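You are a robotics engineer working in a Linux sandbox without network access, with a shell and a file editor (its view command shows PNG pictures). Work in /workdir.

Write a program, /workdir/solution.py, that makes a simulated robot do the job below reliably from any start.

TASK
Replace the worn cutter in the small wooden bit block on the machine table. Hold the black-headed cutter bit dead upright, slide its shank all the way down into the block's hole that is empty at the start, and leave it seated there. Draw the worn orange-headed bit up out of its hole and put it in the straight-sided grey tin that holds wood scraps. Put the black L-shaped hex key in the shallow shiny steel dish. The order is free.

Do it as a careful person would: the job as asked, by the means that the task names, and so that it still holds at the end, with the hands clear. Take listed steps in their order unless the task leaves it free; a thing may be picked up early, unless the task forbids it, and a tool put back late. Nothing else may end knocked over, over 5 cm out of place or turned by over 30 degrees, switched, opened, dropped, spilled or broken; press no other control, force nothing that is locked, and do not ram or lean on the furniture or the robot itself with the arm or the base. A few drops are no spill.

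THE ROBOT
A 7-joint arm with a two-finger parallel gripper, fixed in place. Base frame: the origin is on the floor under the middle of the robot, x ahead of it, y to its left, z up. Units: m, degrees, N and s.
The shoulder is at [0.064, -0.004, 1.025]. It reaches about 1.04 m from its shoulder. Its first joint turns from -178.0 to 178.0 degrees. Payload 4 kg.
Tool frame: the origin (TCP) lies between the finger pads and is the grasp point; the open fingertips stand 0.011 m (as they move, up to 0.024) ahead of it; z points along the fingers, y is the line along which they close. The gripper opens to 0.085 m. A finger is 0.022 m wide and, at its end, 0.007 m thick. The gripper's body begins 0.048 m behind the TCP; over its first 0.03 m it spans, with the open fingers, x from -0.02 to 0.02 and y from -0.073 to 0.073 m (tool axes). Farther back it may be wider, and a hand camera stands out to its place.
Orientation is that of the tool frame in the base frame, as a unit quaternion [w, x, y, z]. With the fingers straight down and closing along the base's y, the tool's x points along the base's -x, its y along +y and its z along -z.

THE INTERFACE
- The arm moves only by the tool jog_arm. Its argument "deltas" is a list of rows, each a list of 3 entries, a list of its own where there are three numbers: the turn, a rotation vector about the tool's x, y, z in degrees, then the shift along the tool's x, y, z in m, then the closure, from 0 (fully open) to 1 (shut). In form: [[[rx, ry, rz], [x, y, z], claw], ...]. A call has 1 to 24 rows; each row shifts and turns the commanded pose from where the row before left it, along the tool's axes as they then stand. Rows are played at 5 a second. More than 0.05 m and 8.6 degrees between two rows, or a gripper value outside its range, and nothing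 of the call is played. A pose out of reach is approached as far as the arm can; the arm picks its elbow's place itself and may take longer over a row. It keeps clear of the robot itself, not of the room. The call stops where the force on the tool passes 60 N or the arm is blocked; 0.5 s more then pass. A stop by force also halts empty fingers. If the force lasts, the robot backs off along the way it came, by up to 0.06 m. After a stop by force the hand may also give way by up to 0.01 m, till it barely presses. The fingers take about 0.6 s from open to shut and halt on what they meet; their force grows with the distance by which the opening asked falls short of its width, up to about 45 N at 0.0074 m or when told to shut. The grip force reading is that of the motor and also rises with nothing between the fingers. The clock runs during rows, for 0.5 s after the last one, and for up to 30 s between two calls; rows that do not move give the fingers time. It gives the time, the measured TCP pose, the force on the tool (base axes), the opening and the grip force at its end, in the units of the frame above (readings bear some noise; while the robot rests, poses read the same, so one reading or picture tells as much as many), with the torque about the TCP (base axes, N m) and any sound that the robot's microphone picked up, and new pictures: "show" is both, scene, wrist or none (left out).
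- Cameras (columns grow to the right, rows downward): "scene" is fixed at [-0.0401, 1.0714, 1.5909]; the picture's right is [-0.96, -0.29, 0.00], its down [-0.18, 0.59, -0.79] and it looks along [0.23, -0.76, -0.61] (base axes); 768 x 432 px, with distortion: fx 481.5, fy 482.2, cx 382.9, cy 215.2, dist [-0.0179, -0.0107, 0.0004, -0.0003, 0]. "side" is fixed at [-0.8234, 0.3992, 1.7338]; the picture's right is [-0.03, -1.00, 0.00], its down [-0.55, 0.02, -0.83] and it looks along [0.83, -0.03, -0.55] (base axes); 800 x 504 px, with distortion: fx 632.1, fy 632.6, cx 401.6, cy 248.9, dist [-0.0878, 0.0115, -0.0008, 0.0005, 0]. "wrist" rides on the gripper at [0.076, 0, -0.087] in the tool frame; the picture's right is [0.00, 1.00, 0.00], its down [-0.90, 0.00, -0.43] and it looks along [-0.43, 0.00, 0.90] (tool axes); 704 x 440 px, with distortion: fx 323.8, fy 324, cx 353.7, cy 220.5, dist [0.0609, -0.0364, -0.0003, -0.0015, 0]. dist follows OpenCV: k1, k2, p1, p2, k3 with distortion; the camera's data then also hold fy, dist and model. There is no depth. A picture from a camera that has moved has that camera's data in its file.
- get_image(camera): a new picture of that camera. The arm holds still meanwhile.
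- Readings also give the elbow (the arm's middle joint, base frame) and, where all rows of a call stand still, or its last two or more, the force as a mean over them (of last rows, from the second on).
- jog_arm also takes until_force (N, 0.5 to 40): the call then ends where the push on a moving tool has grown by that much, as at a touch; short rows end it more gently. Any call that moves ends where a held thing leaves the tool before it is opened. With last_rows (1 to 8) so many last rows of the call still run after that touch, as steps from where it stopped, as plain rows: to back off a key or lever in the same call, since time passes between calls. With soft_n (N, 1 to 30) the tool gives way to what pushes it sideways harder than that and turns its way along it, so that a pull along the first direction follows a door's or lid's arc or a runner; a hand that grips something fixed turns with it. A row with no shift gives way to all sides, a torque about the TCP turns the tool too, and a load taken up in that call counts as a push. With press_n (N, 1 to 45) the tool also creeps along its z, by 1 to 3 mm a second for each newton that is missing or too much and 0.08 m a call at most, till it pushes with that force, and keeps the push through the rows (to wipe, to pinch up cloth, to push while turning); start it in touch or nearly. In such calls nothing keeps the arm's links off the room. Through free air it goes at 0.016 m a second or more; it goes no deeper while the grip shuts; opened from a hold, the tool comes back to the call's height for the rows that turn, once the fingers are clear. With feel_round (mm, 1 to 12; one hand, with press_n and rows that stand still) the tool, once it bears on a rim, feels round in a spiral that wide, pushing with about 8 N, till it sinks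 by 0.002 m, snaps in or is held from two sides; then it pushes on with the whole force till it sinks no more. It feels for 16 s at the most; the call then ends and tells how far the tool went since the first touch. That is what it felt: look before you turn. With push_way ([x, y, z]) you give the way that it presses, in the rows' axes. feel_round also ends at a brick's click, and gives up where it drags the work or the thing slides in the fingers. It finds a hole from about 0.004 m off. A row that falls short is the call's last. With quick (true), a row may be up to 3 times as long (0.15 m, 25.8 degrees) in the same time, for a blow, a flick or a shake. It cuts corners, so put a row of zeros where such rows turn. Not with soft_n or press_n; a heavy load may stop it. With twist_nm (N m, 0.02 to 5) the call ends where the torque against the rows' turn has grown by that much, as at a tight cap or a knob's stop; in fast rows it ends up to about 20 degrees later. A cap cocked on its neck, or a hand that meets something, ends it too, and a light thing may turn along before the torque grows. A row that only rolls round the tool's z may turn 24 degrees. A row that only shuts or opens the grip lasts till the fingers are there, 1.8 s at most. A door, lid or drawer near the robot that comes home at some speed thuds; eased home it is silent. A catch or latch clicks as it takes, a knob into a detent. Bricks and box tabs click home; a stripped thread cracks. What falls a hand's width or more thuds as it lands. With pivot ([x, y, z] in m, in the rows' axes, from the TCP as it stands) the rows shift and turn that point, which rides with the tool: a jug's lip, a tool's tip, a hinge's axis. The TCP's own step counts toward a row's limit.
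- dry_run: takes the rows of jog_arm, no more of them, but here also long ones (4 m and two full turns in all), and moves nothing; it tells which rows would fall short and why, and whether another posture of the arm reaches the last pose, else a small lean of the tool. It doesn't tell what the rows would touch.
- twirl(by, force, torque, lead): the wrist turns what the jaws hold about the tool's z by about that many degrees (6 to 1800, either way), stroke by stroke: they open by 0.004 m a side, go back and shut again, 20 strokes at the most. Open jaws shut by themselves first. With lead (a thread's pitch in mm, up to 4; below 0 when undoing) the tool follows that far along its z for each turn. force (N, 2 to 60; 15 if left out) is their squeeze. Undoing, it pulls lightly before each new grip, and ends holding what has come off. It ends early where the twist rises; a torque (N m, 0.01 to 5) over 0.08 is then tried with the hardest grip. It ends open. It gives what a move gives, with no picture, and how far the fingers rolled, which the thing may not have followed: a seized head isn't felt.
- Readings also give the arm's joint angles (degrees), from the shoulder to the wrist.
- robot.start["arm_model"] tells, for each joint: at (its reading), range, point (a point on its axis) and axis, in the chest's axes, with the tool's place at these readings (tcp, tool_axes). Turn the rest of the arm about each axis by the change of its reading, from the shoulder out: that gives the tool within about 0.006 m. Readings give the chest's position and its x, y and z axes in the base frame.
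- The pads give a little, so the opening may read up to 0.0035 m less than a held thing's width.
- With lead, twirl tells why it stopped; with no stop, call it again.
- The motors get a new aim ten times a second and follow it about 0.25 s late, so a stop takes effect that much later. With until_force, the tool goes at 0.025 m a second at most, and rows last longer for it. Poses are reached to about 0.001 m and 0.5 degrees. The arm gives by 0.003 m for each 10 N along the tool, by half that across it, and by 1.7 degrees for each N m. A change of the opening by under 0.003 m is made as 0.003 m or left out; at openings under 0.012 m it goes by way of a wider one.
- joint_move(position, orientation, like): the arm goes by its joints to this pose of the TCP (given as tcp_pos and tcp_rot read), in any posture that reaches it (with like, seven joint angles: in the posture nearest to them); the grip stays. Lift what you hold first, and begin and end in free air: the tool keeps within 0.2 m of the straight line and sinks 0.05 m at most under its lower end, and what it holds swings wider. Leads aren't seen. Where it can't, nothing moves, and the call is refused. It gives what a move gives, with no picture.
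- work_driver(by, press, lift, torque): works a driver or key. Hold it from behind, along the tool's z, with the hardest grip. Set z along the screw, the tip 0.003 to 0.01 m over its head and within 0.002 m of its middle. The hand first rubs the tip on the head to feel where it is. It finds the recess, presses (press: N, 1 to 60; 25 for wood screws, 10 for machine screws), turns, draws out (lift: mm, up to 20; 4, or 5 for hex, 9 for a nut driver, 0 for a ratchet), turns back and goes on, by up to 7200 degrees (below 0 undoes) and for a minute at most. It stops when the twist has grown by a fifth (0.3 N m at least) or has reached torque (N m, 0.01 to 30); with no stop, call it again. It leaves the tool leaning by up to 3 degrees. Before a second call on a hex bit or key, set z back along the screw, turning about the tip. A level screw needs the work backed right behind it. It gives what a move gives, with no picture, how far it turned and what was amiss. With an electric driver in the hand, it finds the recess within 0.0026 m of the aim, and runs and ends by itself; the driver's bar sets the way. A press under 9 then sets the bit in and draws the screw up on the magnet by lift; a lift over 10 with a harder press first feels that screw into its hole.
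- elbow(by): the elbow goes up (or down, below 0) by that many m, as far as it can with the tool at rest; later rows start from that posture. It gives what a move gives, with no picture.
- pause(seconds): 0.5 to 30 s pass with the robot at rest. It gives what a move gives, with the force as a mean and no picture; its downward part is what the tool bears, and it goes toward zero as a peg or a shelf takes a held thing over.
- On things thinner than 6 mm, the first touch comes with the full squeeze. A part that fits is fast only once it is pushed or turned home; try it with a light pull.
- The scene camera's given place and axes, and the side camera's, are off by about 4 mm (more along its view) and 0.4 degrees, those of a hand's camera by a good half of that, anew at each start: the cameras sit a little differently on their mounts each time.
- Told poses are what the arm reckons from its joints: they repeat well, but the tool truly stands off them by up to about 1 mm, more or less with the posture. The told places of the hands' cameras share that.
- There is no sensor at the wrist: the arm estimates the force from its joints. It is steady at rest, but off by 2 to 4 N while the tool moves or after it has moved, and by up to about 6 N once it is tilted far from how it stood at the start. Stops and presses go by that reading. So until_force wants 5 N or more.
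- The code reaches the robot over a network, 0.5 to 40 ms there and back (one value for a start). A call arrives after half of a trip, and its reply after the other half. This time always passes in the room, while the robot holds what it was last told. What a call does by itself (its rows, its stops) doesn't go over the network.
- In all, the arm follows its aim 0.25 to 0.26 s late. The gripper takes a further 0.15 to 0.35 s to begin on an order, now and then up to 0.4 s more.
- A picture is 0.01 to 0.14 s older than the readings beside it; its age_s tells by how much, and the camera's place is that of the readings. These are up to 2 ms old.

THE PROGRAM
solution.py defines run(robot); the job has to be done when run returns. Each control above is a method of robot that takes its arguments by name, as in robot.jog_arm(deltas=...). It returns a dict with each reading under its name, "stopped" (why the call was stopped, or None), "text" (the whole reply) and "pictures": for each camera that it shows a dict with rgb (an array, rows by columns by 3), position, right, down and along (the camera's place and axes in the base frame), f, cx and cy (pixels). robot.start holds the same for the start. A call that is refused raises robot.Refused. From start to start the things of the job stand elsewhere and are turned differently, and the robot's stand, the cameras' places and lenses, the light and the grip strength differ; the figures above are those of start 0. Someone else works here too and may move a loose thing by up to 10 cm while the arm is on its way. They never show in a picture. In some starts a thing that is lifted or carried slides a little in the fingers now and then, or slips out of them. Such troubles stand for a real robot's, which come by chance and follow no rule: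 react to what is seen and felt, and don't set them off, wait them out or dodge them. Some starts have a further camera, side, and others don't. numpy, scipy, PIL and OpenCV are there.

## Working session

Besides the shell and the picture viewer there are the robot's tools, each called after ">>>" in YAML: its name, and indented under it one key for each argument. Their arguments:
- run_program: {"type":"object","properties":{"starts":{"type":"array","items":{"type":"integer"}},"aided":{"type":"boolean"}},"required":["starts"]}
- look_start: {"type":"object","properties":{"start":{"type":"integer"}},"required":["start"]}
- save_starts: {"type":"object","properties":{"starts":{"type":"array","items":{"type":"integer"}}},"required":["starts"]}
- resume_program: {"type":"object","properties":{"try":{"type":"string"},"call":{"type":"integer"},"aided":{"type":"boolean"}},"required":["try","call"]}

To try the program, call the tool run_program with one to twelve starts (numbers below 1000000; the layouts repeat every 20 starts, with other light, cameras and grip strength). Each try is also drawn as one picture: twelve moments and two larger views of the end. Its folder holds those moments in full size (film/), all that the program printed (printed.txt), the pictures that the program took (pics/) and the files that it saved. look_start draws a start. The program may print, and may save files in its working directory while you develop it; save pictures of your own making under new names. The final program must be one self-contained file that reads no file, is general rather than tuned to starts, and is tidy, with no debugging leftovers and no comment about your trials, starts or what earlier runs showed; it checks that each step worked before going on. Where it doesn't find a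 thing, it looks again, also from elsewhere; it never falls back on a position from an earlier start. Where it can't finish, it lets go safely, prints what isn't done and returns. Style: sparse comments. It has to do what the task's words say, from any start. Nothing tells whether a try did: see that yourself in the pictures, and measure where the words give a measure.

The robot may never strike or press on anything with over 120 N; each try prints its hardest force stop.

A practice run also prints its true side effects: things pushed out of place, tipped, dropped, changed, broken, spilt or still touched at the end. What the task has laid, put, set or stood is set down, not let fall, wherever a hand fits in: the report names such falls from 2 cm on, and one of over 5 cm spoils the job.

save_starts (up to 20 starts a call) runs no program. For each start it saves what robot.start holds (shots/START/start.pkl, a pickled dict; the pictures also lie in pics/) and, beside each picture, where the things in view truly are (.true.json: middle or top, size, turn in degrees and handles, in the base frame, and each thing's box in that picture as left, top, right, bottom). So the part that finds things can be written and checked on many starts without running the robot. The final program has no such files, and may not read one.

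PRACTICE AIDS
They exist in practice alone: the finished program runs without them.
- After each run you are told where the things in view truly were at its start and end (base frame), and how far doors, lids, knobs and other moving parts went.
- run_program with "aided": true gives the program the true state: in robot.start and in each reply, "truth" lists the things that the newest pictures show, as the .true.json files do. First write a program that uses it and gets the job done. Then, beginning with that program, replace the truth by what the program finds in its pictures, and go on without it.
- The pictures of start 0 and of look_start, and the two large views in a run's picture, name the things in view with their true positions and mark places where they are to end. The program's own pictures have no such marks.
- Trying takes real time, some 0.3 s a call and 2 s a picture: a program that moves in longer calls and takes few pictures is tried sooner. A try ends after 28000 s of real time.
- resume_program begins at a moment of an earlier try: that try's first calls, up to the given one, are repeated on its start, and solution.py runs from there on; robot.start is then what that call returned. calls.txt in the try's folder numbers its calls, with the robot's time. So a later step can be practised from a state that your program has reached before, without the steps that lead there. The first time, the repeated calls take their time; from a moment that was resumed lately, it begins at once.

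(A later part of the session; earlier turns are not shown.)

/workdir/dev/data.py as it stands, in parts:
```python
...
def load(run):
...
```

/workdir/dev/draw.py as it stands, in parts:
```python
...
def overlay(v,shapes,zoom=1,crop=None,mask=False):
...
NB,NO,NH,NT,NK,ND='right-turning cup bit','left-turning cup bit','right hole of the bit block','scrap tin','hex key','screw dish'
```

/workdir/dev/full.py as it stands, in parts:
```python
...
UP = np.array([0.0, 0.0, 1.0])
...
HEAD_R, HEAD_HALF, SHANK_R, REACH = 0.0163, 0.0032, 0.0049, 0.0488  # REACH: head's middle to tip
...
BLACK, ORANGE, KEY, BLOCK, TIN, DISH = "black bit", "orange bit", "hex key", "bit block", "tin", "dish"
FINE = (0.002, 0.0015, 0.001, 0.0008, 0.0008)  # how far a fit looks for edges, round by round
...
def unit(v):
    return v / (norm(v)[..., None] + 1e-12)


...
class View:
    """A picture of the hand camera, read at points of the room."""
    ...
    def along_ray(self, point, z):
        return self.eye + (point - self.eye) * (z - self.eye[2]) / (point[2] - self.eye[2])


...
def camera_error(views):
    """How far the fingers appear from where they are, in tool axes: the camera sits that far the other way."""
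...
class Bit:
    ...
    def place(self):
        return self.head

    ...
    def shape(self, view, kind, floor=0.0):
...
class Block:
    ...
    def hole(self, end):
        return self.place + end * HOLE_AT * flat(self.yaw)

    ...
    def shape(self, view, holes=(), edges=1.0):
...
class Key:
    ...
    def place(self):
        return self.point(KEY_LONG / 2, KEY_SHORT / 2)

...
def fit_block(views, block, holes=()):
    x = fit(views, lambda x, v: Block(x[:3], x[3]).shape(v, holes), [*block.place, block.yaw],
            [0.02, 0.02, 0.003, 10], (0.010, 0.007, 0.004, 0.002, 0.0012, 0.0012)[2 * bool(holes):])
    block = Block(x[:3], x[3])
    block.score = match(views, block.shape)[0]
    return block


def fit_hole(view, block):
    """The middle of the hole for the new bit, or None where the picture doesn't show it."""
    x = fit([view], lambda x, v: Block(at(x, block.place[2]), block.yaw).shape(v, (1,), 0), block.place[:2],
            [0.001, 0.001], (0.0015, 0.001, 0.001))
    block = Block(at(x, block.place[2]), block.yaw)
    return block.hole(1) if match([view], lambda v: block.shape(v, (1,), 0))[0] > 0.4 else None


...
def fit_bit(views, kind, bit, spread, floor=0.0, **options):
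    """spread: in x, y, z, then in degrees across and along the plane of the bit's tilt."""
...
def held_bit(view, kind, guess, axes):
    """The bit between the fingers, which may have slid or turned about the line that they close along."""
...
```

```bash
cd /workdir/dev && cat vision.py
```

```text
"""Replace the worn cutter in the bit block and put the hex key away."""
from contextlib import suppress
from copy import copy
from dataclasses import dataclass, field
from itertools import product

import cv2
import numpy as np
from scipy.spatial.transform import Rotation

UP = np.array([0.0, 0.0, 1.0])
SHOULDER = np.array([0.06, 0.0, 1.025])
UPPER_ARM, FOREARM, HAND, SPAN = 0.421, 0.314, 0.31, 0.085
CAMERA = np.array([0.076, 0.0, -0.087])
HOVER = 1.08
STEEP = 40.0  # beyond this lean the hand can only lie across the arm's plane
TABLE = 0.900
HEAD_R, HEAD_HALF, SHANK_R, REACH = 0.0163, 0.0032, 0.0049, 0.0488  # REACH: head's middle to tip
BLOCK_L, BLOCK_W, BLOCK_H = 0.150, 0.060, 0.032
HOLE_AT, HOLE_W, HOLE_DEPTH = 0.040, 0.012, 0.026
TIN_R, TIN_H, DISH_R, DISH_H, FLOOR = 0.053, 0.070, 0.069, 0.036, 0.004
DISH_FLOOR_R, SCRAP_TOP = 0.056, 0.016
KEY_LONG, KEY_SHORT, KEY_R = 0.092, 0.033, 0.0028
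LYING = 76.0  # tilt of a bit that rests on its head's rim and its tip
BLACK, ORANGE, KEY, BLOCK, TIN, DISH = "black bit", "orange bit", "hex key", "bit block", "tin", "dish"
FINE = (0.002, 0.0015, 0.001, 0.0008, 0.0008)  # how far a fit looks for edges, round by round
OUTWARD_RISE = {BLACK: np.array([1, 1, 1]) / 3, ORANGE: np.array([-1.0, 1.0, 0.0])}


# ---------------------------------------------------------------- geometry

def wrap(angle):
    return (angle + 180.0) % 360.0 - 180.0


def norm(v):
    return np.linalg.norm(v, axis=-1)


def unit(v):
    return v / (norm(v)[..., None] + 1e-12)


def apart(a, b):
    """Level distance."""
    return norm((a - b)[..., :2])


def at(p, z):
    return np.array([p[0], p[1], z])


def flat(angle):
    a = np.radians(angle)
    return np.stack([np.cos(a), np.sin(a), 0 * a], -1)


def bearing(v):
    return float(np.degrees(np.arctan2(v[1], v[0])))


def pointing(heading, tilt):
    """Direction that is tilted from straight down toward a heading."""
    return flat(heading) * np.sin(np.radians(tilt)) - UP * np.cos(np.radians(tilt))


def attitude(yaw, lean=0.0, roll=0.0):
    """Tool axes: the camera's side faces yaw, the fingers lean toward it and roll to its left."""
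    return Rotation.from_euler("ZXY", [yaw, roll, -lean], degrees=True).as_matrix() * [1, -1, -1]


def angles_of(axes):
    yaw, roll, pitch = Rotation.from_matrix(axes * [1, -1, -1]).as_euler("ZXY", degrees=True)
    return np.array([yaw, -pitch, roll])


def tip_reach(width):
    """How far the fingertips stand ahead of the TCP."""
    return np.sqrt(0.057 ** 2 - (width / 2 - 0.006) ** 2) - 0.033


def hand_slabs(width):
    """One half of the gripper as convex pieces, each a set of corners in tool axes."""
    w, tip = width / 2, tip_reach(width)
    pieces = [(0.0115, [(w, tip), (w + 0.008, tip), (w, tip - 0.039), (w + 0.008, tip - 0.039)]),
              (0.0140, [(w + 0.006, tip - 0.019), (w + 0.014, tip - 0.019),
                        (w + 0.001, tip - 0.048), (w + 0.025, tip - 0.040)]),
              (0.0200, [(w + 0.001, tip - 0.043), (w + 0.028, tip - 0.035),
                        (0.006, -0.062), (0.062 + w / 4, -0.066)])]
    return [np.array([(s * x, y, z) for y, z in yz for s in (-1, 1)]) for x, yz in pieces]


def hand_points(width):
    """Points in and on the gripper, its camera and the wrist, in tool axes."""
    steps = [(1 - t, t) for t in np.linspace(0, 1, 5)]
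    mix = np.array([np.einsum("i,j,k->ijk", *shares).ravel() for shares in product(steps, repeat=3)])
    fingers = [mix @ slab * [1, side, 1] for slab in hand_slabs(width) for side in (1, -1)]
    ring = flat(np.arange(0.0, 360.0, 15.0))
    body = [np.interp(back, [0.11, 0.14, 0.22, 0.26], [0.039, 0.052, 0.052, 0.068]) * ring - back * UP
            for back in np.arange(0.065, 0.38, 0.015)]
    camera = list(product((0.055, 0.075, 0.095), (-0.025, 0, 0.025), (-0.08, -0.11)))
    return np.vstack(fingers + body + [camera])


# ---------------------------------------------------------------- pictures

class View:
    """A picture of the hand camera, read at points of the room."""

    def __init__(self, picture, tcp, axes, width, error=np.zeros(3)):
        self.picture, self.tcp, self.tool, self.width = picture, tcp, axes, width
        self.eye = np.asarray(picture["position"], float) - axes @ error
        self.axes = np.array([picture[k] for k in ("right", "down", "along")], float)
        self.f = np.array([picture["f"], picture.get("fy", picture["f"])])
        self.centre = np.array([picture["cx"], picture["cy"]])
        self.dist = np.asarray(picture.get("dist", np.zeros(5)), float)
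        self.rgb = cv2.GaussianBlur(picture["rgb"].astype(np.float32), (0, 0), 0.7)
        self.log = np.log(self.rgb + 10)
        self.free = np.ones(self.rgb.shape[:2], np.float32)
        self.free = self.without(*(tcp + (slab * [1, side, 1]) @ axes.T
                                   for slab in hand_slabs(width) for side in (1, -1))).free
        usual = self.log[self.free > 0]
        self.level = float(np.median(usual.mean(1)))
        self.log -= np.median(usual - usual.mean(1, keepdims=True), axis=0)

    def without(self, *bodies):
        """This view, less what these convex bodies hide."""
        free, view = np.ones_like(self.free), copy(self)
        for points in bodies:
            cv2.fillConvexPoly(free, cv2.convexHull(self.pixels(points, limit=False).astype(np.int32)), 0)
        view.free = self.free * cv2.erode(free, np.ones((9, 9)), borderType=cv2.BORDER_CONSTANT, borderValue=0)
        return view

    def pixels(self, points, limit=True):
        q = (points - self.eye) @ self.axes.T
        x, y = (q[..., i] / np.maximum(q[..., 2], 1e-3) for i in (0, 1))
        r2 = x * x + y * y
        k1, k2, p1, p2, k3 = self.dist
        r = np.minimum(r2, 2.0)
        radial = 1 + r * (k1 + r * (k2 + r * k3))
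        uv = np.stack([x * radial + 2 * p1 * x * y + p2 * (r + 2 * x * x),
                       y * radial + 2 * p2 * x * y + p1 * (r + 2 * y * y)], -1) * self.f + self.centre
        return np.where(r2[..., None] < 2.0, uv, -99.0) if limit else uv

    def read(self, image, points):
        uv = self.pixels(points).astype(np.float32).reshape(-1, 2)
        count = len(uv)
        uv = np.pad(uv, ((0, -count % 1024), (0, 0))).reshape(-1, 1024, 2)
        values = cv2.remap(image, uv, None, cv2.INTER_LINEAR)
        return values.reshape(-1, *image.shape[2:])[:count].reshape(points.shape[:-1] + image.shape[2:])

    def sees(self, points):
        return self.read(self.free, points) > 0.99

    def grain(self, point):
        """Size of a pixel at this point."""
        return float(norm(point - self.eye) / self.f[0])

    def along_ray(self, point, z):
        return self.eye + (point - self.eye) * (z - self.eye[2]) / (point[2] - self.eye[2])


@dataclass
class Outline:
    points: np.ndarray
    tangents: np.ndarray
    outward: np.ndarray
    weight: np.ndarray  # 0 where hidden
    rise: np.ndarray  # colour change expected on the way out, zero where it may go either way

    def normals(self, view):
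        n = unit(np.cross(self.points - view.eye, self.tangents))
        return n * np.where((n * self.outward).sum(-1) < 0, -1, 1)[:, None]


def outline(*parts):
    """Joins (points, tangents, outward, weight, rise) parts, each broadcast over its points."""
    def column(i, shape):
        return np.concatenate([np.broadcast_to(p[i], (len(p[0]),) + shape) for p in parts]).astype(float)
    return Outline(column(0, (3,)), column(1, (3,)), column(2, (3,)), column(3, ()), column(4, (3,)))


def support(view, o, shifts=np.zeros((1, 3))):
    """For each shift of an outline: how much of it the picture bears out, and how much is in sight."""
    keep = o.weight > 0
    p = o.points[keep] + shifts[:, None]
    weight = view.sees(p) * o.weight[keep] if keep.any() else np.zeros((len(shifts), 0))
    if not weight.any():
        return np.zeros((2, len(shifts)))
    gap = max(1.3 * view.grain(o.points[0]), 0.0012)
    n, t, rise = gap * o.normals(view)[keep], gap * o.tangents[keep], o.rise[keep]
    across = view.read(view.log, p + n) - view.read(view.log, p - n)
    along = view.read(view.log, p + t) - view.read(view.log, p - t)
    value = np.where(rise.any(-1), np.tanh((across * rise).sum(-1) / 0.25),
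                     np.tanh((norm(across) - 1.5 * norm(along)) / 0.2))
    return np.array([(value * weight).sum(1), weight.sum(1)])


def match(views, shape, shifts=np.zeros((1, 3))):
    """How well the pictures show an outline (-1 to 1), for each shift of it."""
    outlines = [shape(view) for view in views]
    total, seen = sum(support(view, o, shifts) for view, o in zip(views, outlines))
    whole = max(o.weight.sum() for o in outlines)
    return total / np.maximum(seen + 0.1 * whole, max(0.8 * whole, 1e-6))


def fit(views, shape, guess, spread, spans=(0.003, 0.002, 0.0012, 0.0012)):
    """Moves shape(parameters, view) onto the nearest edges; spread says how far each may be off."""
    guess, spread = np.array(guess, float), np.array(spread, float)
    x = guess.copy()
    for span in spans:
        rows, misses = [np.diag(1 / spread)], [(guess - x) / spread]
        for view in views:
            o = shape(x, view)
            n, grain = o.normals(view), view.grain(o.points[0])
            count = int(max(span / grain, 2) * 2) + 1
            ticks = np.arange(-count - 1, count + 2) * grain / 2
            line = o.points[:, None] + ticks[:, None] * n[:, None]
            colour = sum(view.read(view.rgb, line + k * grain * o.tangents[:, None]) for k in (-1, 0, 1)) / 3
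            slope = (colour[:, 2:] - colour[:, :-2]) / (colour.mean(1, keepdims=True) + 15)
            strength = np.where(o.rise.any(-1)[:, None], (slope * o.rise[:, None]).sum(-1), norm(slope) / 1.7)
            inner = strength[:, 1:-1]
            peaks = (inner >= strength[:, :-2]) & (inner > strength[:, 2:]) & (inner > 0.015)
            rank = peaks * np.sqrt(np.abs(inner)) * np.exp(-0.5 * (ticks[2:-2] / ticks[-1]) ** 2)
            i, k = np.arange(len(n)), rank.argmax(1) + 1
            a, b, c = strength[i, k - 1], strength[i, k], strength[i, k + 1]
            miss = ticks[k + 1] + grain / 4 * (a - c) / np.minimum(a - 2 * b + c, -1e-6)
            weight = o.weight * peaks.any(1) * view.sees(o.points) * np.clip(b / 0.05, 0, 1)
            miss = np.where(weight > 0, miss, 0)
            weight = np.sqrt(weight / (1 + (miss / max(span / 2.5, grain / 2)) ** 2)) / grain
            moves = [((shape(x + d, view).points - o.points) * n).sum(-1) / d.sum()
                     for d in np.diag(spread * 1e-3)]
            rows.append(np.column_stack(moves) * weight[:, None])
            misses.append(miss * weight)
        x += np.linalg.lstsq(np.vstack(rows), np.concatenate(misses), rcond=None)[0]
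    return x


def finger_outline(view, shift):
    """The edges of the two finger pads against the room."""
    inner, tip, parts = view.width / 2, tip_reach(view.width), []
    corners = np.array([(0.011, inner + 0.007, tip - 0.012), (0.011, inner + 0.007, tip), (0.011, inner, tip),
                        (-0.011, inner, tip), (-0.011, inner, tip - 0.03)])
    for side in (1, -1):
        points = view.tcp + (corners * [1, side, 1] + shift) @ view.tool.T
            line = np.linspace(a, b, 10)[1:-1]
            parts.append((line, unit(b - a), line - (points[0] + points[-1] + points[2]) / 3, 1.0, np.ones(3) / 3))
    return outline(*parts)


def camera_error(views):
    """How far the fingers appear from where they are, in tool axes: the camera sits that far the other way."""
    views = [copy(view) for view in views]
    for view in views:
        view.free = np.ones_like(view.free)
    shifts = np.array(list(product(np.arange(-0.009, 0.0091, 0.001), repeat=3)))
    scores = sum(match([view], lambda v: finger_outline(v, 0), shifts @ view.tool.T) for view in views)
    error = fit(views, lambda x, v: finger_outline(v, x), shifts[scores.argmax()], [0.002] * 3, FINE[2:])
    return error if match(views, lambda v: finger_outline(v, error))[0] > 0.5 else np.zeros(3)


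def grid(middle, half, step, z):
    ticks = np.arange(-round(half / step), round(half / step) + 1) * step
    x, y = np.meshgrid(middle[0] + ticks, middle[1] + ticks)
    return np.dstack([x, y, np.full_like(x, z)])


def offsets(half, step=0.001):
    return grid((0, 0), half, step, 0).reshape(-1, 3)


def from_above(views, points, measure):
    """Mean over the views of measure(colours on this level grid, view), and how many saw each point."""
    total, count = 0.0, 0.0
    for view in views:
        seen = view.sees(points)
        colours = np.where(seen[..., None], view.read(view.log, points), np.float32(view.level))
        seen = cv2.erode(seen.astype(np.float32), np.ones((3, 3)))
        total, count = total + measure(colours, view) * seen, count + seen
    return (total / (count + 0.3)).astype(np.float32), count


def peaks(score, radius, count, least):
    top = cv2.dilate(score, np.ones((2 * radius + 1, 2 * radius + 1)))
    found = np.argwhere((score >= top) & (score > least))
    return [tuple(i) for i in sorted(found, key=lambda i: -score[tuple(i)])[:count]]


def disc(size):
    return cv2.getStructuringElement(cv2.MORPH_ELLIPSE, (int(size) | 1, int(size) | 1))


def darkness(colours, size, view):
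    """How much darker than bright surroundings each spot of up to this size is (0 to 1)."""
    grey = colours.mean(2)
    around = cv2.morphologyEx(grey, cv2.MORPH_CLOSE, disc(size))
    return np.clip((around - grey) / 0.5, 0, 1) * np.clip((around - view.level + 0.8) / 0.3, 0, 1)


def woodiness(colours, view=None):
    return np.clip((colours[..., 0] - colours[..., 2] - 0.2) / 0.25, 0, 1)


def orangeness(colours, view=None):
    return np.clip((colours[..., 0] - colours[..., 1] - 0.35) / 0.12, 0, 1)


# ---------------------------------------------------------------- things

@dataclass
class Bit:
    head: np.ndarray
    axis: np.ndarray  # from the head to the tip
    score: float = 0.0

    @property
    def place(self):
        return self.head

    @property
    def tip(self):
        return self.head + REACH * self.axis

    @property
    def tilt(self):
        return float(np.degrees(np.arccos(np.clip(-self.axis[2], -1, 1))))

    def body(self):
        side = flat(bearing(self.axis) + 90)
        turns = np.radians(np.arange(0.0, 360.0, 20.0))[:, None]
        ring = np.cos(turns) * side + np.sin(turns) * np.cross(self.axis, side)
        rings = [(-HEAD_HALF - 0.002, HEAD_R), (HEAD_HALF, HEAD_R), (REACH / 2, SHANK_R), (REACH, SHANK_R)]
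        return np.vstack([self.head + station * self.axis + radius * ring for station, radius in rings])

    def height(self, points, margin):
        posts = [(self.head, HEAD_R, 0.005 + 0.012 * np.sin(np.radians(self.tilt)))]
        posts += [(self.head + s * self.axis, SHANK_R, SHANK_R) for s in np.linspace(0.015, REACH, 6)]
        return np.max([(apart(points, p) < radius + margin) * (p[2] + up) for p, radius, up in posts], 0)
< truncated lines 340-360 >
...* (height - station) > 0) != (np.cos(angles) > radius / apart)
            return points, np.cross(a, out), out + end * a, shown, rise

        def flanks(radius, stations, rise):
            angle = np.arccos(min(radius / apart, 1.0))
            points, out = around(radius, np.tile(stations, 2), np.repeat([angle, -angle], len(stations)))
            return points, a, out, np.clip(2 * (apart - radius) / norm(to_eye), 0, 1), rise

        rise = OUTWARD_RISE.get(kind, 0)
        head = [rim(HEAD_R, -HEAD_HALF, -1, 36, rise), rim(HEAD_R, HEAD_HALF, 1, 36, rise),
                flanks(HEAD_R, [-0.0015, 0.0015], rise)]
        shank = [rim(SHANK_R, REACH, 1, 20, 0), flanks(SHANK_R, np.linspace(0.007, REACH - 0.001, 14), 0)]
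        o = outline(*head, *shank)
        rays = view.eye - o.points
        for station in (-HEAD_HALF, HEAD_HALF):
            middle = self.head + station * a
            t = (middle - o.points) @ a / (rays @ a + 1e-9)
            behind = (t > 0) & (t < 1) & (norm(o.points + t[:, None] * rays - middle) < HEAD_R + 0.001)
            o.weight[behind & (np.arange(len(t)) >= sum(len(part[0]) for part in head))] = 0
        o.weight[o.points[:, 2] < floor] = 0
        return o


@dataclass
class Block:
    place: np.ndarray  # middle of its top
    yaw: float  # toward the hole that was empty at the start
    score: float = 0.0

    def hole(self, end):
        return self.place + end * HOLE_AT * flat(self.yaw)

    def covers(self, points, margin=0.0):
        d = points - self.place
        return ((np.abs(d @ flat(self.yaw)) < BLOCK_L / 2 + margin)
                & (np.abs(d @ flat(self.yaw + 90)) < BLOCK_W / 2 + margin))

    def height(self, points, margin):
        return self.covers(points, margin) * (TABLE + BLOCK_H)

    def shape(self, view, holes=(), edges=1.0):
        def frame(middle, length, width, count, weight, rise):
            parts = []
            for turn in (0, 90, 180, 270):
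                out, along = flat(self.yaw + turn), flat(self.yaw + turn + 90)
                far, long = (width, length) if turn % 180 else (length, width)
                points = middle + out * far / 2 + np.outer(np.linspace(-0.38, 0.38, count) * long, along)
                facing = edges and (view.eye - points[0]) @ out > 0 and length > HOLE_W
                parts.append((points, along, out, weight * (0.2 if facing else 1),
                              np.ones(3) / -3 if facing else rise))
            return parts
        parts = frame(self.place, BLOCK_L, BLOCK_W, 14, edges, np.array([-1.0, 0.0, 1.0]))
        for end in holes:
            parts += frame(self.hole(end), HOLE_W, HOLE_W, 7, 1.0, np.ones(3) / 3)
        return outline(*parts)


@dataclass
class Round:
    place: np.ndarray  # middle of its rim
    radius: float
    score: float = 0.0
    scraps: np.ndarray = field(default_factory=lambda: np.zeros((0, 3)))  # from its middle

    def height(self, points, margin):
        floor_radius, rim = (TIN_R - 0.002, TIN_H) if self.radius == TIN_R else (DISH_FLOOR_R, DISH_H)
        distance = apart(points, self.place)
        return (distance < self.radius + margin) * (TABLE + np.where(distance < floor_radius - margin, FLOOR, rim))

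    def shape(self, view):
        out = flat(np.arange(0.0, 360.0, 5.0))
        return outline((self.place + self.radius * out, np.cross(UP, out), out, 1.0, 0))


@dataclass
class Key:
    corner: np.ndarray
    yaw: float  # along the long arm
    hand: int  # side of the short arm
    score: float = 0.0

    def point(self, along, across):
        return (self.corner + np.multiply.outer(along, flat(self.yaw))
                + np.multiply.outer(across, flat(self.yaw + 90 * self.hand)))

    @property
    def place(self):
        return self.point(KEY_LONG / 2, KEY_SHORT / 2)

    def body(self):
        long, short = np.linspace(0.004, KEY_LONG, 16), np.linspace(0.004, KEY_SHORT, 6)
        return np.vstack([self.point(long, 0 * long), self.point(0 * short, short)]) - KEY_R * UP

    def height(self, points, margin):
        return (apart(points[:, None], self.body()).min(1) < KEY_R + margin) * (self.corner[2] + KEY_R)

    def shape(self, view):
        parts, rise = [], np.ones(3) / 3
        for length, count, along, out in ((KEY_LONG, 16, flat(self.yaw), flat(self.yaw + 90)),
                                          (KEY_SHORT, 6, flat(self.yaw + 90 * self.hand), flat(self.yaw))):
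            line = self.corner + np.outer(np.linspace(0.011, length - 0.002, count), along)
            parts += [(line + s * KEY_R * out, along, s * out, 1.0, rise) for s in (-1, 1)]
            parts.append((self.corner + length * along + np.outer([-0.001, 0.001], out), out, along, 2.0, rise))
        return outline(*parts)


def best(found, least):
    return max((t for t in found if t.score > least), key=lambda t: t.score, default=None)


def fit_block(views, block, holes=()):
    x = fit(views, lambda x, v: Block(x[:3], x[3]).shape(v, holes), [*block.place, block.yaw],
            [0.02, 0.02, 0.003, 10], (0.010, 0.007, 0.004, 0.002, 0.0012, 0.0012)[2 * bool(holes):])
    block = Block(x[:3], x[3])
    block.score = match(views, block.shape)[0]
    return block


def fit_hole(view, block):
    """The middle of the hole for the new bit, or None where the picture doesn't show it."""
    x = fit([view], lambda x, v: Block(at(x, block.place[2]), block.yaw).shape(v, (1,), 0), block.place[:2],
            [0.001, 0.001], (0.0015, 0.001, 0.001))
    block = Block(at(x, block.place[2]), block.yaw)
    return block.hole(1) if match([view], lambda v: block.shape(v, (1,), 0))[0] > 0.4 else None


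def find_block(views, middle, half):
    step = 0.004
    points = grid(middle, half, step, TABLE + BLOCK_H)
    wood, _ = from_above(views, points, woodiness)
    window, yaws, scores = grid((0, 0), 0.1, step, 0), np.arange(0.0, 180.0, 5.0), []
    for yaw in yaws:
        inside, near, around = (Block(np.zeros(3), yaw).covers(window, m) for m in (0, 0.004, 0.02))
        kernel = inside / inside.sum() - (around & ~near) / (around & ~near).sum()
        scores.append(cv2.filter2D(wood, -1, kernel.astype(np.float32), borderType=cv2.BORDER_CONSTANT))
    scores, found = np.array(scores), []
    for i in peaks(scores.max(0), 15, 3, 0.2):
        block = fit_block(views, Block(points[i], yaws[scores[:, i[0], i[1]].argmax()]))
        block.score = min(block.score, 1.5 * scores[:, i[0], i[1]].max())
        found.append(block)
    return best(found, 0.35)


def find_round(views, middle, half, radius, height):
    step = 0.002
    points = grid(middle, half + radius, step, TABLE + height)

    def grain_direction(colours, view):
        gx, gy = (cv2.Sobel(colours, -1, *d, scale=0.125) for d in ((1, 0), (0, 1)))
        xx, yy, xy = (cv2.GaussianBlur(v.mean(2), (0, 0), 0.8) for v in (gx * gx, gy * gy, gx * gy))
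        return np.array([xx - yy, 2 * xy]) / (xx + yy + 0.02 ** 2)

    directions, _ = from_above(views, points, grain_direction)
    window = grid((0, 0), radius + 0.004, step, 0)
    ring = np.exp(-0.5 * ((norm(window) - radius) / 0.0012) ** 2)
    angle = 2 * np.arctan2(window[..., 1], window[..., 0])
    score = sum(cv2.filter2D(f, -1, (k * ring / ring.sum()).astype(np.float32), borderType=cv2.BORDER_CONSTANT)
                for f, k in zip(directions, (np.cos(angle), np.sin(angle))))
    found = []
    for i in peaks(score, 15, 4, 0.15):
        x = fit(views, lambda x, v: Round(x, radius).shape(v), points[i], [0.005, 0.005, 0.002])
        thing = Round(x, radius)
        thing.score = (score[i] + match(views, thing.shape)[0]) / 2
        found.append(thing)
    return best(found, 0.25)


def fit_key(views, key):
    x = fit(views, lambda x, v: Key(x[:3], x[3], key.hand).shape(v), [*key.corner, key.yaw],
            [0.005, 0.005, 0.001, 5])
    key = Key(x[:3], x[3], key.hand)
    key.score = match(views, key.shape)[0]
    return key


def find_key(views, middle, half, floor=TABLE):
    step, pad = 0.002, 55
    points = grid(middle, half + 0.05, step, floor + KEY_R)
    thin, _ = from_above(views, points, lambda colours, view: darkness(colours, 0.014 / step, view))
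    corners = np.argwhere(cv2.dilate(thin, disc(3)) > 0.4)
    if not len(corners):
        return None
    padded = np.pad(thin, pad)
    long, short = np.linspace(0.006, KEY_LONG - 0.003, 14), np.linspace(0.006, KEY_SHORT - 0.003, 6)
    arms = [(long, 0 * long), (0 * short, short), (long, 0 * long - 0.008), (long[1:], 0 * long[1:] + 0.008),
            (np.array([KEY_LONG + 0.006, 0, -0.008, 0]), np.array([0, KEY_SHORT + 0.006, 0, -0.008]))]
    score, pose = np.zeros_like(thin), np.zeros(thin.shape + (2,))
    for hand in (-1, 1):
        for yaw in np.arange(0.0, 360.0, 3.0):
            means = []
            for along, across in arms:
                d = np.round(Key(np.zeros(3), yaw, hand).point(along, across) / step).astype(int) + pad
                means.append(padded[corners[:, :1] + d[:, 1], corners[:, 1:] + d[:, 0]].mean(1))
            value = 0.65 * means[0] + 0.35 * means[1] - 0.4 * sum(means[2:])
            better = value > score[tuple(corners.T)]
            score[tuple(corners[better].T)], pose[tuple(corners[better].T)] = value[better], (yaw, hand)
    found = []
    for i in peaks(score, 10, 4, 0.2):
        key = fit_key(views, Key(points[i], *pose[i]))
        key.score = (score[i] + key.score) / 2
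        found.append(key)
    return best(found, 0.4)


def fit_bit(views, kind, bit, spread, floor=0.0, **options):
    """spread: in x, y, z, then in degrees across and along the plane of the bit's tilt."""
    across = flat(bearing(bit.axis) + 90)
    along = np.cross(across, bit.axis)

    def made(x):
        return Bit(x[:3], unit(bit.axis + np.radians(x[3]) * across + np.radians(x[4]) * along))

    result = made(fit(views, lambda x, v: made(x).shape(v, kind, floor), [*bit.head, 0, 0], spread, **options))
    result.score = match(views, lambda v: result.shape(v, kind, floor))[0]
    return result


def cutters(views, bit):
    """How well the face of an upright head shows its two bright cutters (0 to 1)."""
    face = grid((0, 0), 0.014, 0.001, 0)
    face = face[norm(face) < 0.0142]
    turns = np.arange(0.0, 180.0, 6.0)
    along, across = np.abs(flat(turns) @ face.T), np.abs(flat(turns + 90) @ face.T)
    patterns = np.clip((0.0018 + 0.22 * along - across) / 0.001, -1, 1)
    patterns = unit(patterns - patterns.mean(1, keepdims=True))
    face = face + bit.head + (HEAD_HALF + 0.002) * UP
    total, count = np.zeros(len(turns)), 0.02
    for view in views:
        if view.sees(face).all():
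            blue = view.read(view.log, face)[:, 2]
            total += patterns @ blue / (np.sqrt(len(blue)) * (blue.std() + 0.02))
            count += 1
    return total.max() / count


def nearest(views, point, count=3):
    return sorted((v for v in views if v.sees(point[None])[0]), key=lambda v: v.grain(point))[:count]


def slide(views, kind, bit, shifts, floor=0.0):
    scores = match(views, lambda v: bit.shape(v, kind, floor), shifts)
    return Bit(bit.head + shifts[scores.argmax()], bit.axis, scores.max())


def fit_upright(views, kind, bit, leeway=(0.002, 0.002, 0.001)):
    """Fits a standing bit by its head alone, and scores it whatever lies behind it."""
    neck = bit.head[2] - 0.006
    bit = fit_bit(views, kind, bit, [*leeway, 0.3, 0.3], neck)
    bit.score = (match(views, lambda v: bit.shape(v, None, neck))[0] + cutters(views, bit)) / 2
    return bit


def upright_bits(views, middle, half, kind, floor_at):
    step = 0.002
    window = grid((0, 0), 0.014, step, 0)
    ring = ((norm(window) > 0.004) & (norm(window) < 0.0145)).astype(np.float32)
    ring /= ring.sum()
    angle = 2 * np.arctan2(window[..., 1], window[..., 0]).astype(np.float32)

    def bow_tie(colours, view):
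        grey = colours[..., 2]
        variance = cv2.filter2D(grey * grey, -1, ring) - cv2.filter2D(grey, -1, ring) ** 2
        waves = np.array([cv2.filter2D(grey, -1, ring * wave(angle)) for wave in (np.cos, np.sin)])
        tint = cv2.filter2D(orangeness(colours), -1, ring) > 0.15
        return waves / np.sqrt(np.abs(variance) + 0.005) * (tint == (kind == ORANGE))

    points = grid(middle, half, step, TABLE + 0.055)
    for i in peaks(np.hypot(*from_above(views, points, bow_tie)[0]), 2, 40 + int(100 * half), 0.15):
        near = nearest(views, points[i])
        if not near:
            continue
        bit = Bit(near[0].along_ray(points[i], floor_at(points[i])[0] + REACH + 0.005) - 0.005 * UP, -UP)
        if cutters(near, bit) > 0.4:
            yield fit_upright(near, kind, bit)


def fallen_bits(views, middle, half, kind, floor_at):
    step = 0.002

    def blob(colours, view):
        return orangeness(colours) if kind == ORANGE else darkness(colours, 0.05 / step, view)

    points = grid(middle, half, step, TABLE + 0.016)
    spots = from_above(views, points, blob)[0]
    spots = cv2.GaussianBlur(spots, (0, 0), 0.006 / step) - cv2.GaussianBlur(spots, (0, 0), 0.025 / step)
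    poses = [(0, 180.0, 0.007)] + [(h, LYING, HEAD_R) for h in range(0, 360, 10)]
    poses += [(h, 115.0, HEAD_R) for h in range(0, 360, 15)]
    for i in peaks(spots, 7, 12 + int(30 * half), 0.1):
        near = nearest(views, points[i])
        if not near:
            continue
        floor, shifts = max(floor_at(points[i])), offsets(0.008, step)
        tried = [slide(near, kind, Bit(near[0].along_ray(points[i], floor + height), pointing(heading, tilt)),
                       shifts) for heading, tilt, height in poses]
        for bit in sorted((b for b in tried if b.score > 0.2), key=lambda b: -b.score)[:3]:
            bit = fit_bit(near, kind, bit, bit.leeway)
            bit.score -= 0.06 * (90 < bit.tilt < 170)
            yield bit


def held_bit(view, kind, guess, axes):
    """The bit between the fingers, which may have slid or turned about the line that they close along."""
    def evidence(bit, shifts=np.zeros((1, 3))):
        total, seen = support(view, bit.shape(view, kind), shifts)
        moved = norm(bit.head + shifts - guess.head) / 0.005
        return total - 0.25 * seen - moved ** 2 - (norm(bit.axis - guess.axis) / 0.3) ** 2

    ticks = np.arange(-0.012, 0.0121, 0.0015)
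    shifts, tried = np.array(list(product(ticks, (-0.0015, 0, 0.0015), ticks))) @ axes.T, []
    for roll, turn in product((-2.5, 0, 2.5), range(-48, 49, 4)):
        axis = Rotation.from_rotvec(np.radians(turn) * axes[:, 1]).apply(unit(guess.axis + np.radians(roll) * axes[:, 1]))
        values = evidence(Bit(guess.head, axis), shifts)
        tried.append(Bit(guess.head + shifts[values.argmax()], axis, values.max()))
    fitted = [fit_bit([view], kind, bit, [0.002, 0.002, 0.002, 3, 3], spans=FINE)
              for bit in [guess] + sorted(tried, key=lambda bit: bit.score)[-5:]]
    return max((bit for bit in fitted if bit.score > 0.35), key=lambda bit: evidence(bit)[0], default=None)
```

```bash
cd /workdir/dev && cat arm.py hooks.py hooks2.py data.py draw.py sl.sh ed.py
```

```text
# ---------------------------------------------------------------- the arm

class Trouble(Exception):
    """A step went wrong and has to be begun again."""


def azimuth(place):
    return bearing(place - SHOULDER)


def posture(place, angles):
    """The arm's bearing and the bends of elbow and wrist for a pose, with the elbow straight up."""
    def corner(a, b, opposite):
        return np.degrees(np.arccos(np.clip((a * a + b * b - opposite ** 2) / (2 * a * b), -1, 1)))
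    fingers = attitude(*angles)[:, 2]
    wrist = place - HAND * fingers - SHOULDER
    span = norm(wrist)
    forearm = pointing(bearing(wrist), np.degrees(np.arccos(-wrist[2] / span)) - corner(FOREARM, span, UPPER_ARM))
    return bearing(wrist), 180 - corner(UPPER_ARM, FOREARM, span), corner(1, 1, norm(forearm - fingers))


def reachable(place, angles):
    side, elbow, wrist = posture(place, angles)
    twist = abs(wrap(angles[0] - azimuth(place)))
    if angles[1] > STEEP:
        return side < 90 and 50 < elbow < 135 and wrist < 108 and 40 < twist < 110
    return 20 < elbow < 141 and wrist < 111 and twist < 168


def ladder(place, angles):
    """The highest point within reach over a place, and the nearest one from which the hand can travel."""
    def last(points):
        return [place, *(p for p in points if reachable(p, angles))][-1]
    top = last(at(place, z) for z in np.linspace(place[2], max(place[2], HOVER), 16))
    return top, last(at(top - back * flat(azimuth(place)), max(top[2], HOVER)) for back in np.linspace(0.15, 0, 16))


class Arm:
    def __init__(self, robot):
        self.robot = robot
        self.note(robot.start)
        self.claw = float(np.clip(1 - self.width / SPAN, 0, 1))
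        self.error = np.zeros(3)  # of the camera's place

    def note(self, reply):
        w, x, y, z = reply["tcp_rot"]
        self.place, self.axes = np.array(reply["tcp_pos"]), Rotation.from_quat([x, y, z, w]).as_matrix()
        self.angles, self.width = angles_of(self.axes), reply["width"]
        self.twist = reply["joint angles"][6]

    def play(self, rows, **options):
        for i in range(0, len(rows), 24):
            try:
                reply = self.robot.jog_arm(deltas=rows[i:i + 24], **options)
            except self.robot.Refused as refusal:
                raise Trouble(f"a move was refused: {refusal}")
            self.note(reply)
            if reply["stopped"]:
                return reply["stopped"]
        return None

    def rows(self, place, angles, step, eased):
        turn = np.array(angles) - self.angles
        turn[0] = wrap(turn[0])
        twist = self.twist + turn[0] - wrap(azimuth(place) - azimuth(self.place))
        if abs(twist) > 180 and max(angles[1], self.angles[1]) <= STEEP:
            turn[0] -= 360 * np.sign(twist)
        speeds = np.ones(int(max(norm(place - self.place) / step, norm(turn) / 8)) + 1)
        if eased and len(speeds) > 1:
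            speeds = np.convolve(speeds, [0.3, 0.4, 0.3])
        rows, axes = [], self.axes
        for share, done in zip(speeds / speeds.sum(), speeds.cumsum() / speeds.sum()):
            after = attitude(*(self.angles + done * turn))
            rows.append([Rotation.from_matrix(axes.T @ after).as_rotvec(degrees=True).tolist(),
                         (share * (place - self.place) @ axes).tolist(), self.claw])
            axes = after
        return rows

    def go(self, place, angles=None, step=0.04, within=0.006):
        """Moves along a straight line, and corrects until the tool stands that near to its aim."""
        angles = self.angles if angles is None else angles
        for _ in range(4):
            stopped = self.play(self.rows(place, angles, step, True) + [[[0, 0, 0], [0, 0, 0], self.claw]])
            if stopped:
                raise Trouble(stopped)
            askew = Rotation.from_matrix(self.axes.T @ attitude(*angles)).magnitude()
            if norm(place - self.place) < within and askew < 0.03:
                return
        if norm(place - self.place) > 0.006 or askew > 0.05:
            raise Trouble("a pose is out of reach")

    def swing(self, place, angles):
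        """Travels through free air by the joints, ending with the elbow straight up."""
        x, y, z, w = Rotation.from_matrix(attitude(*angles)).as_quat()
        like = [azimuth(place), 15.0, 0.0, 80.0, 0.0, 80.0, float(wrap(angles[0] - azimuth(place)))]
        try:
            self.note(self.robot.joint_move(position=place.tolist(), orientation=[w, x, y, z], like=like))
        except self.robot.Refused:
            pass
        if norm(place - self.place) > 0.006:
            self.go(place, angles)

    def feel(self, place, step=0.002, force=6.0):
        """Moves gently toward a place; tells whether it touched something on the way."""
        stopped = self.play(self.rows(place, self.angles, step, False), until_force=force)
        if stopped and "force" not in stopped:
            raise Trouble(stopped)
        return bool(stopped)

    def rise(self, z, step=0.04):
        if self.place[2] < z - 0.002:
            self.go(at(self.place, z), step=step)

    def grip(self, opening):
        claw = float(np.clip(1 - opening / SPAN, 0, 1))
        if claw != self.claw:
            self.claw = claw
            self.play([[[0, 0, 0], [0, 0, 0], claw]])

    def holds(self):
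        return self.claw == 1 and self.width > 0.002

    def look(self):
        picture = self.robot.get_image(camera="wrist")["pictures"]["wrist"]
        return View(picture, self.place, self.axes, self.width, self.error)


# ======== development hooks
import pickle, time, traceback
LOG = open('log.txt', 'w')
np.set_printoptions(precision=4, suppress=True, linewidth=200)
def say(*a): print(*a, file=LOG, flush=True)
SHOTS, TRUTH, CALLS = [], {}, [0]
class Spy:
    def __init__(s, robot):
        s.r, s.start, s.Refused, s.last = robot, robot.start, robot.Refused, robot.start
        s.seen(robot.start)
    def seen(s, r):
        for t in r.get('truth') or []:
            o = TRUTH.get(t['name'])
            if o and 'centre' in t and not any(w in t['name'] for w in ('scrap block', 'hinge', 'panel')) and np.abs(np.subtract(o['centre'], t['centre'])).max() > .002:
                say('      truth', t['name'], t['centre'], t.get('yaw'), t.get('tilt'))
            TRUTH[t['name']] = t
    def joint_move(s, **k):
        try: return s.jog_arm(call=s.r.joint_move, **k)
        except s.Refused as e:
            say('  refused', e); raise
    def jog_arm(s, call=None, **k):
        CALLS[0] += 1
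        r = s.last = (call or s.r.jog_arm)(**k)
        w, x, y, z = r['tcp_rot']
        say(f"  #{CALLS[0]} t{r['time_s']:.0f} {'J' if call else len(k['deltas'])}{'F' if 'until_force' in k else ''}", np.round(r['tcp_pos'], 4), np.round(angles_of(Rotation.from_quat([x, y, z, w]).as_matrix()), 1), 'w', r['width'], 'j', np.round(r['joint angles']).astype(int), 'F', r['contact_force'], (r['stopped'] or '')[:70], r.get('sound') or '')
        return r
    def get_image(s, **k):
        import sys
        CALLS[0] += 1
        r = s.r.get_image(**k)
        f = sys._getframe(2); names = []
        while f and f.f_code.co_name != 'run':
            names.append(f.f_code.co_name); f = f.f_back
        w, x, y, z = s.last['tcp_rot']
        SHOTS.append(dict(tag='<'.join(names), call=CALLS[0], pic={a: b for a, b in r['pictures'][k['camera']].items() if a != 'rgb'}, truth=r.get('truth'), p=np.array(s.last['tcp_pos']), R=Rotation.from_quat([x, y, z, w]).as_matrix(), width=s.last['width']))
        say(f'  #{CALLS[0]} look[{len(SHOTS) - 1}]', SHOTS[-1]['tag'])
        s.seen(r)
        pickle.dump(SHOTS, open('log.pkl', 'wb'))
        return r

def brief(x):
    if isinstance(x, Bit): return f'Bit{np.round(x.head, 4)} h{bearing(x.axis):.0f} t{x.tilt:.1f} s{x.score:.2f}'
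    if isinstance(x, Block): return f'Block{np.round(x.place, 4)} y{wrap(x.yaw):.1f} s{x.score:.2f}'
    if isinstance(x, Round): return f'Round{np.round(x.place, 4)} s{x.score:.2f}'
    if isinstance(x, Key): return f'Key{np.round(x.place, 4)} y{x.yaw:.0f} s{x.score:.2f}'
    if isinstance(x, (tuple, list)): return '(' + ','.join(brief(y) for y in x[:6]) + ')'
    if isinstance(x, (float, np.ndarray)): return str(np.round(x, 4))
    if isinstance(x, (str, int, bool, np.bool_)) or x is None: return str(x)
    return '.'
def traced(name):
    f = getattr(Job, name)
    def g(self, *a, **k):
        t = time.process_time()
        try: r = f(self, *a, **k)
        except Trouble as e:
            if not hasattr(e, 'told'): say('TROUBLE in', name, e); print('trouble:', str(e)[:70]); e.told = 1
            raise
        say(name, brief(a[:1]) if name != 'choose' else brief(a[1][r].angles), '->', brief(r), f'{time.process_time() - t:.1f}s')
        if name == 'push_in' and not r: print('rim')
        if name in ('measure_bit', 'sight_hole'): say('   in tool', np.round(self.bit.head * 1000, 1), np.round(righting(self.bit.axis), 1), 'tip', np.round(self.bit.tip * 1000, 1))
        return r
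    setattr(Job, name, g)
for _n in 'sight_hole find confirm choose pick measure_bit aim push_in plan_into set_down put_aside worn_bit_done key_done new_bit_done stow seat_new_bit'.split(): traced(_n)
_feel = Arm.feel
def feel(self, place, *a, **k):
    import sys
    r = _feel(self, place, *a, **k); f = sys._getframe(1)
    if f.f_code.co_name == 'push_in': say('   tip-hole', np.round((self.place + self.axes @ f.f_locals['self'].bit.tip - f.f_locals['hole']) * 1000, 1))
    return r
Arm.feel = feel
_run = run
def run(robot):
    _run(Spy(robot))
import pickle,glob,json,cv2,numpy as np,os
def load(run):
    L=pickle.load(open(f'/workdir/runs/{run}/log.pkl','rb'))
    fs=sorted(f for f in glob.glob(f'/workdir/runs/{run}/pics/*.png') if not os.path.basename(f).startswith('000'))
    assert len(fs)==len(L),(len(fs),len(L))
    for e,f in zip(L,fs):
        e['file']=f; e['pic']['rgb']=cv2.imread(f)[:,:,::-1].copy()
        e['T']={}
        for t in e['truth'] or []: e['T'].setdefault(t['name'],t)
    return L
from vision import *
from data import *
def V(e): return View(e['pic'],e['p'],e['R'],e['width'])
def overlay(v,shapes,zoom=1,crop=None,mask=False):
    im=np.clip(v.rgb[:,:,::-1],0,255).astype(np.uint8).copy()
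    if mask: im[v.free==0]=im[v.free==0]//2+np.uint8([0,0,60])
    im=cv2.resize(im,None,fx=zoom,fy=zoom,interpolation=cv2.INTER_CUBIC)
    for o in shapes:
        for u,w in zip(v.pixels(o.points),o.weight):
            if w>0: cv2.circle(im,tuple(np.round((u+.5)*zoom-.5).astype(int)),1,(0,255,0),-1)
    if crop is not None:
        c,h=crop; c=((v.pixels(c)+.5)*zoom).astype(int); im=cv2.copyMakeBorder(im,h+999,h+999,h+999,h+999,0)[c[1]+999:c[1]+999+2*h,c[0]+999:c[0]+999+2*h]
    return im
NB,NO,NH,NT,NK,ND='right-turning cup bit','left-turning cup bit','right hole of the bit block','scrap tin','hex key','screw dish'
#!/bin/bash
# short log: sl.sh run [all]
f=/workdir/runs/$1/log.txt
if [ -n "$2" ]; then sed -e 's/  */ /g' -e 's/stopped in row/ST/' -e 's/the force on the tool changed by.*/force/' $f | cut -c1-165; else grep -v '^  #' $f | sed -e 's/  */ /g' | cut -c1-165; fi
def sub(fn, pairs):
    s=open(fn).read()
    for a,b in pairs:
        if isinstance(a,tuple):
            i=s.index(a[0]); j=s.index(a[1],i); s=s[:i]+b+s[j:]
        else:
            assert s.count(a)==1,(fn,a,s.count(a)); s=s.replace(a,b)
    open(fn,'w').write(s)
```

```bash
cd /workdir/dev && sed -n 336,364p vision.py; ls ../runs; ./sl.sh 013_start9 all | sed -n '/look\[17\]/,/look\[20\]/p' | head -40
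```

```text
    def height(self, points, margin):
        posts = [(self.head, HEAD_R, 0.005 + 0.012 * np.sin(np.radians(self.tilt)))]
        posts += [(self.head + s * self.axis, SHANK_R, SHANK_R) for s in np.linspace(0.015, REACH, 6)]
        return np.max([(apart(points, p) < radius + margin) * (p[2] + up) for p, radius, up in posts], 0)

    @property
    def leeway(self):
        """How far each part of a resting bit's pose may be from a first guess."""
        turn = [0.3, 0.3] if not 10 < self.tilt < 170 else [10, 1 if self.tilt < 80 else 10]
        return [0.005, 0.005, 0.001, *turn]

    def shape(self, view, kind, floor=0.0):
        a, to_eye = self.axis, view.eye - self.head
        height = to_eye @ a
        toward = unit(to_eye - height * a)
        side, apart = np.cross(a, toward), max(to_eye @ toward, 1e-6)

        def around(radius, station, angles):
            out = np.outer(np.cos(angles), toward) + np.outer(np.sin(angles), side)
            return self.head + np.reshape(station, (-1, 1)) * a + radius * out, out

        def rim(radius, station, end, count, rise):
            angles = (np.arange(count) + 0.5) * 2 * np.pi / count
            points, out = around(radius, station, angles)
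            shown = (end * (height - station) > 0) != (np.cos(angles) > radius / apart)
            return points, np.cross(a, out), out + end * a, shown, rise

        def flanks(radius, stations, rise):
            angle = np.arccos(min(radius / apart, 1.0))
002_start0
003_start0
003_start3
004_start0
004_start20
005_start1
005_start2
005_start3
005_start4
006_start0
006_start3
007_start5
007_start7
008_start0
008_start1
008_start2
008_start3
008_start4
008_start5
008_start6
008_start7
008_start8
008_start9
009_start0
009_start10
009_start6
010_start6
010_start9
011_start1
011_start10
011_start12
011_start13
011_start2
011_start9
012_start1
012_start10
012_start12
013_start12
013_start29
013_start3
013_start4
013_start5
013_start9
 #64 look[17] look<aim<g<seat_new_bit<g
 truth right-turning cup bit [0.218, 0.424, 0.977] 68.0 2
measure_bit () -> Bit[0.2199 0.4241 0.9979] h139 t2.3 s0.73 1.2s
 in tool [-0.4 1. 8.8] [-0.9 -2. ] tip [ 0.3 -0.7 57.6]
find (bit block) -> Block[0.1972 0.4703 0.9302] y-45.1 s0.86 0.0s
 #65 t92 2 [0.2206 0.4294 1.0032] [70.4 -0.7 -2. ] w 0.0328 j [68 23 -4 85 4 72 -3] F [0.0, -0.1, -0.3] 
 #66 t94 16F [0.2207 0.4303 0.9884] [70.4 -0.7 -2. ] w 0.0328 j [68 24 -5 87 4 70 -3] F [0.9, 1.2, 2.0] ST 10: force
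 #67 t95 2 [0.2207 0.4302 0.9932] [70.4 -0.7 -2. ] w 0.0328 j [68 24 -5 86 4 71 -3] F [0.3, 2.6, -2.4] 
 #68 look[18] look<sight_hole<g<aim<g<seat_new_bit<g
 truth right-turning cup bit [0.22, 0.429, 0.964] 68.0 0
measure_bit () -> Bit[0.2218 0.4294 0.9852] h72 t0.3 s0.70 1.2s
 in tool [-0.3 1. 8.1] [-1. -2.] tip [ 0.5 -0.7 56.8]
sight_hole (.) -> None 1.3s
 in tool [-0.3 1. 8.1] [-1. -2.] tip [ 0.5 -0.7 56.8]
 #69 t98 2 [0.2208 0.4299 1.0032] [70.4 -0.7 -2. ] w 0.0328 j [68 23 -5 85 4 72 -3] F [-0.7, 2.2, -1.8] 
 #70 t99 2 [0.2168 0.4244 1.0053] [69.8 -1.2 -2.1] w 0.0328 j [68 23 -5 86 4 73 -4] F [0.7, 2.3, -0.7] 
 #71 look[19] look<aim<g<seat_new_bit<g
 truth right-turning cup bit [0.216, 0.423, 0.976] 68.0 1
measure_bit () -> Bit[0.2176 0.4234 0.9963] h-82 t0.3 s0.74 1.1s
 in tool [-0.5 0.8 9. ] [-0.9 -2. ] tip [ 0.3 -0.9 57.8]
find (bit block) -> Block[0.1972 0.4704 0.9305] y-45.1 s0.86 0.0s
 #72 t101 2 [0.2211 0.4304 1.0038] [69.8 -1.2 -2.1] w 0.0328 j [68 24 -5 85 4 73 -3] F [-2.0, 0.9, -0.9] 
 #73 t103 16F [0.2208 0.4299 0.9884] [69.8 -1.2 -2.1] w 0.0328 j [68 24 -5 86 4 71 -4] F [0.6, 2.1, 1.6] ST 10: force
 #74 t104 2 [0.2209 0.43 0.9939] [69.8 -1.2 -2.1] w 0.0328 j [68 24 -5 86 4 71 -4] F [0.6, 1.5, -1.8] 
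 #75 look[20] look<sight_hole<g<aim<g<seat_new_bit<g
```

```bash
cd /workdir/dev && cat > t12.py <<'E'
import sys
from full import *
from data import *
from draw import overlay,NB,NH
L=load(sys.argv[1])
err=camera_error([View(e['pic'],e['p'],e['R'],e['width']) for e in L[:9]]); print(err)
V=lambda e: View(e['pic'],e['p'],e['R'],e['width'],err)
i=int(sys.argv[2]); e=L[i]; view=V(e); ov=V(L[i-1])
print(e['tag'],e['T'][NB],e['T'].get(NH))
block=Block(np.array([0.1972,0.4703,0.9302]),-45.1)
block=fit_block([ov,view],block,holes=(1,)); print(block, block.hole(1))
bit=held_bit(view,BLACK,Bit(np.array([0.2218,0.4294,0.9852]),-UP),e['R']); print(bit,bit.tip)
tip=view.along_ray(bit.tip,block.place[2]+e['p'][2]-0.9884); print(tip)
b=Bit(view.along_ray(bit.head, tip[2] - REACH * bit.axis[2]), bit.axis)
b2=Bit(b.head,unit(tip-b.head)); print(b2,b2.tilt)
b3=fit_bit([view],BLACK,b2,[0.002,0.002,0.0001,3,3],spans=FINE); print(b3,b3.tilt,b3.tip)
print(fit_hole(view,block))
cv2.imwrite('m.jpg',np.hstack([overlay(view,[x.shape(view,BLACK),block.shape(view,(1,),0)],3,(bit.head/2+bit.tip/2,300),True) for x in (bit,b3)]))
E
python3 t12.py 013_start9 18
```

```text
[-3.61534881e-03 -3.43886960e-05  3.47332737e-03]
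look<sight_hole<g<aim<g<seat_new_bit<g {'name': 'right-turning cup bit', 'centre': [0.22, 0.429, 0.964], 'size': [0.033, 0.033, 0.054], 'yaw': 68.0, 'tilt': 0, 'foot_top_z': [0.937, 0.991]} {'name': 'right hole of the bit block', 'top': [0.224, 0.441, 0.906], 'size': [0.012, 0.012], 'yaw': -45.0}
Block(place=array([0.19734215, 0.47010459, 0.93032846]), yaw=np.float64(-45.16989127667879), score=np.float64(0.8697923483817491)) [0.22554243 0.44173658 0.93032846]
Bit(head=array([0.22174815, 0.42926266, 0.98505012]), axis=array([ 0.00176962,  0.00624593, -0.99997893]), score=np.float64(0.7015668930482345)) [0.2218345  0.42956746 0.93625114]
[0.2216538  0.42896485 0.93512846]
Bit(head=array([0.22147579, 0.42835423, 0.98392744]), axis=array([ 0.00364746,  0.01251192, -0.99991507]), score=0.0) 0.7467416808069434
Bit(head=array([0.22144693, 0.42857335, 0.98395527]), axis=array([ 0.0043674 ,  0.00845781, -0.99995469]), score=np.float64(0.7029575550629534)) 0.5453986767308946 [0.22166006 0.42898609 0.93515748]
[0.22565989 0.44150094 0.93032846]
```

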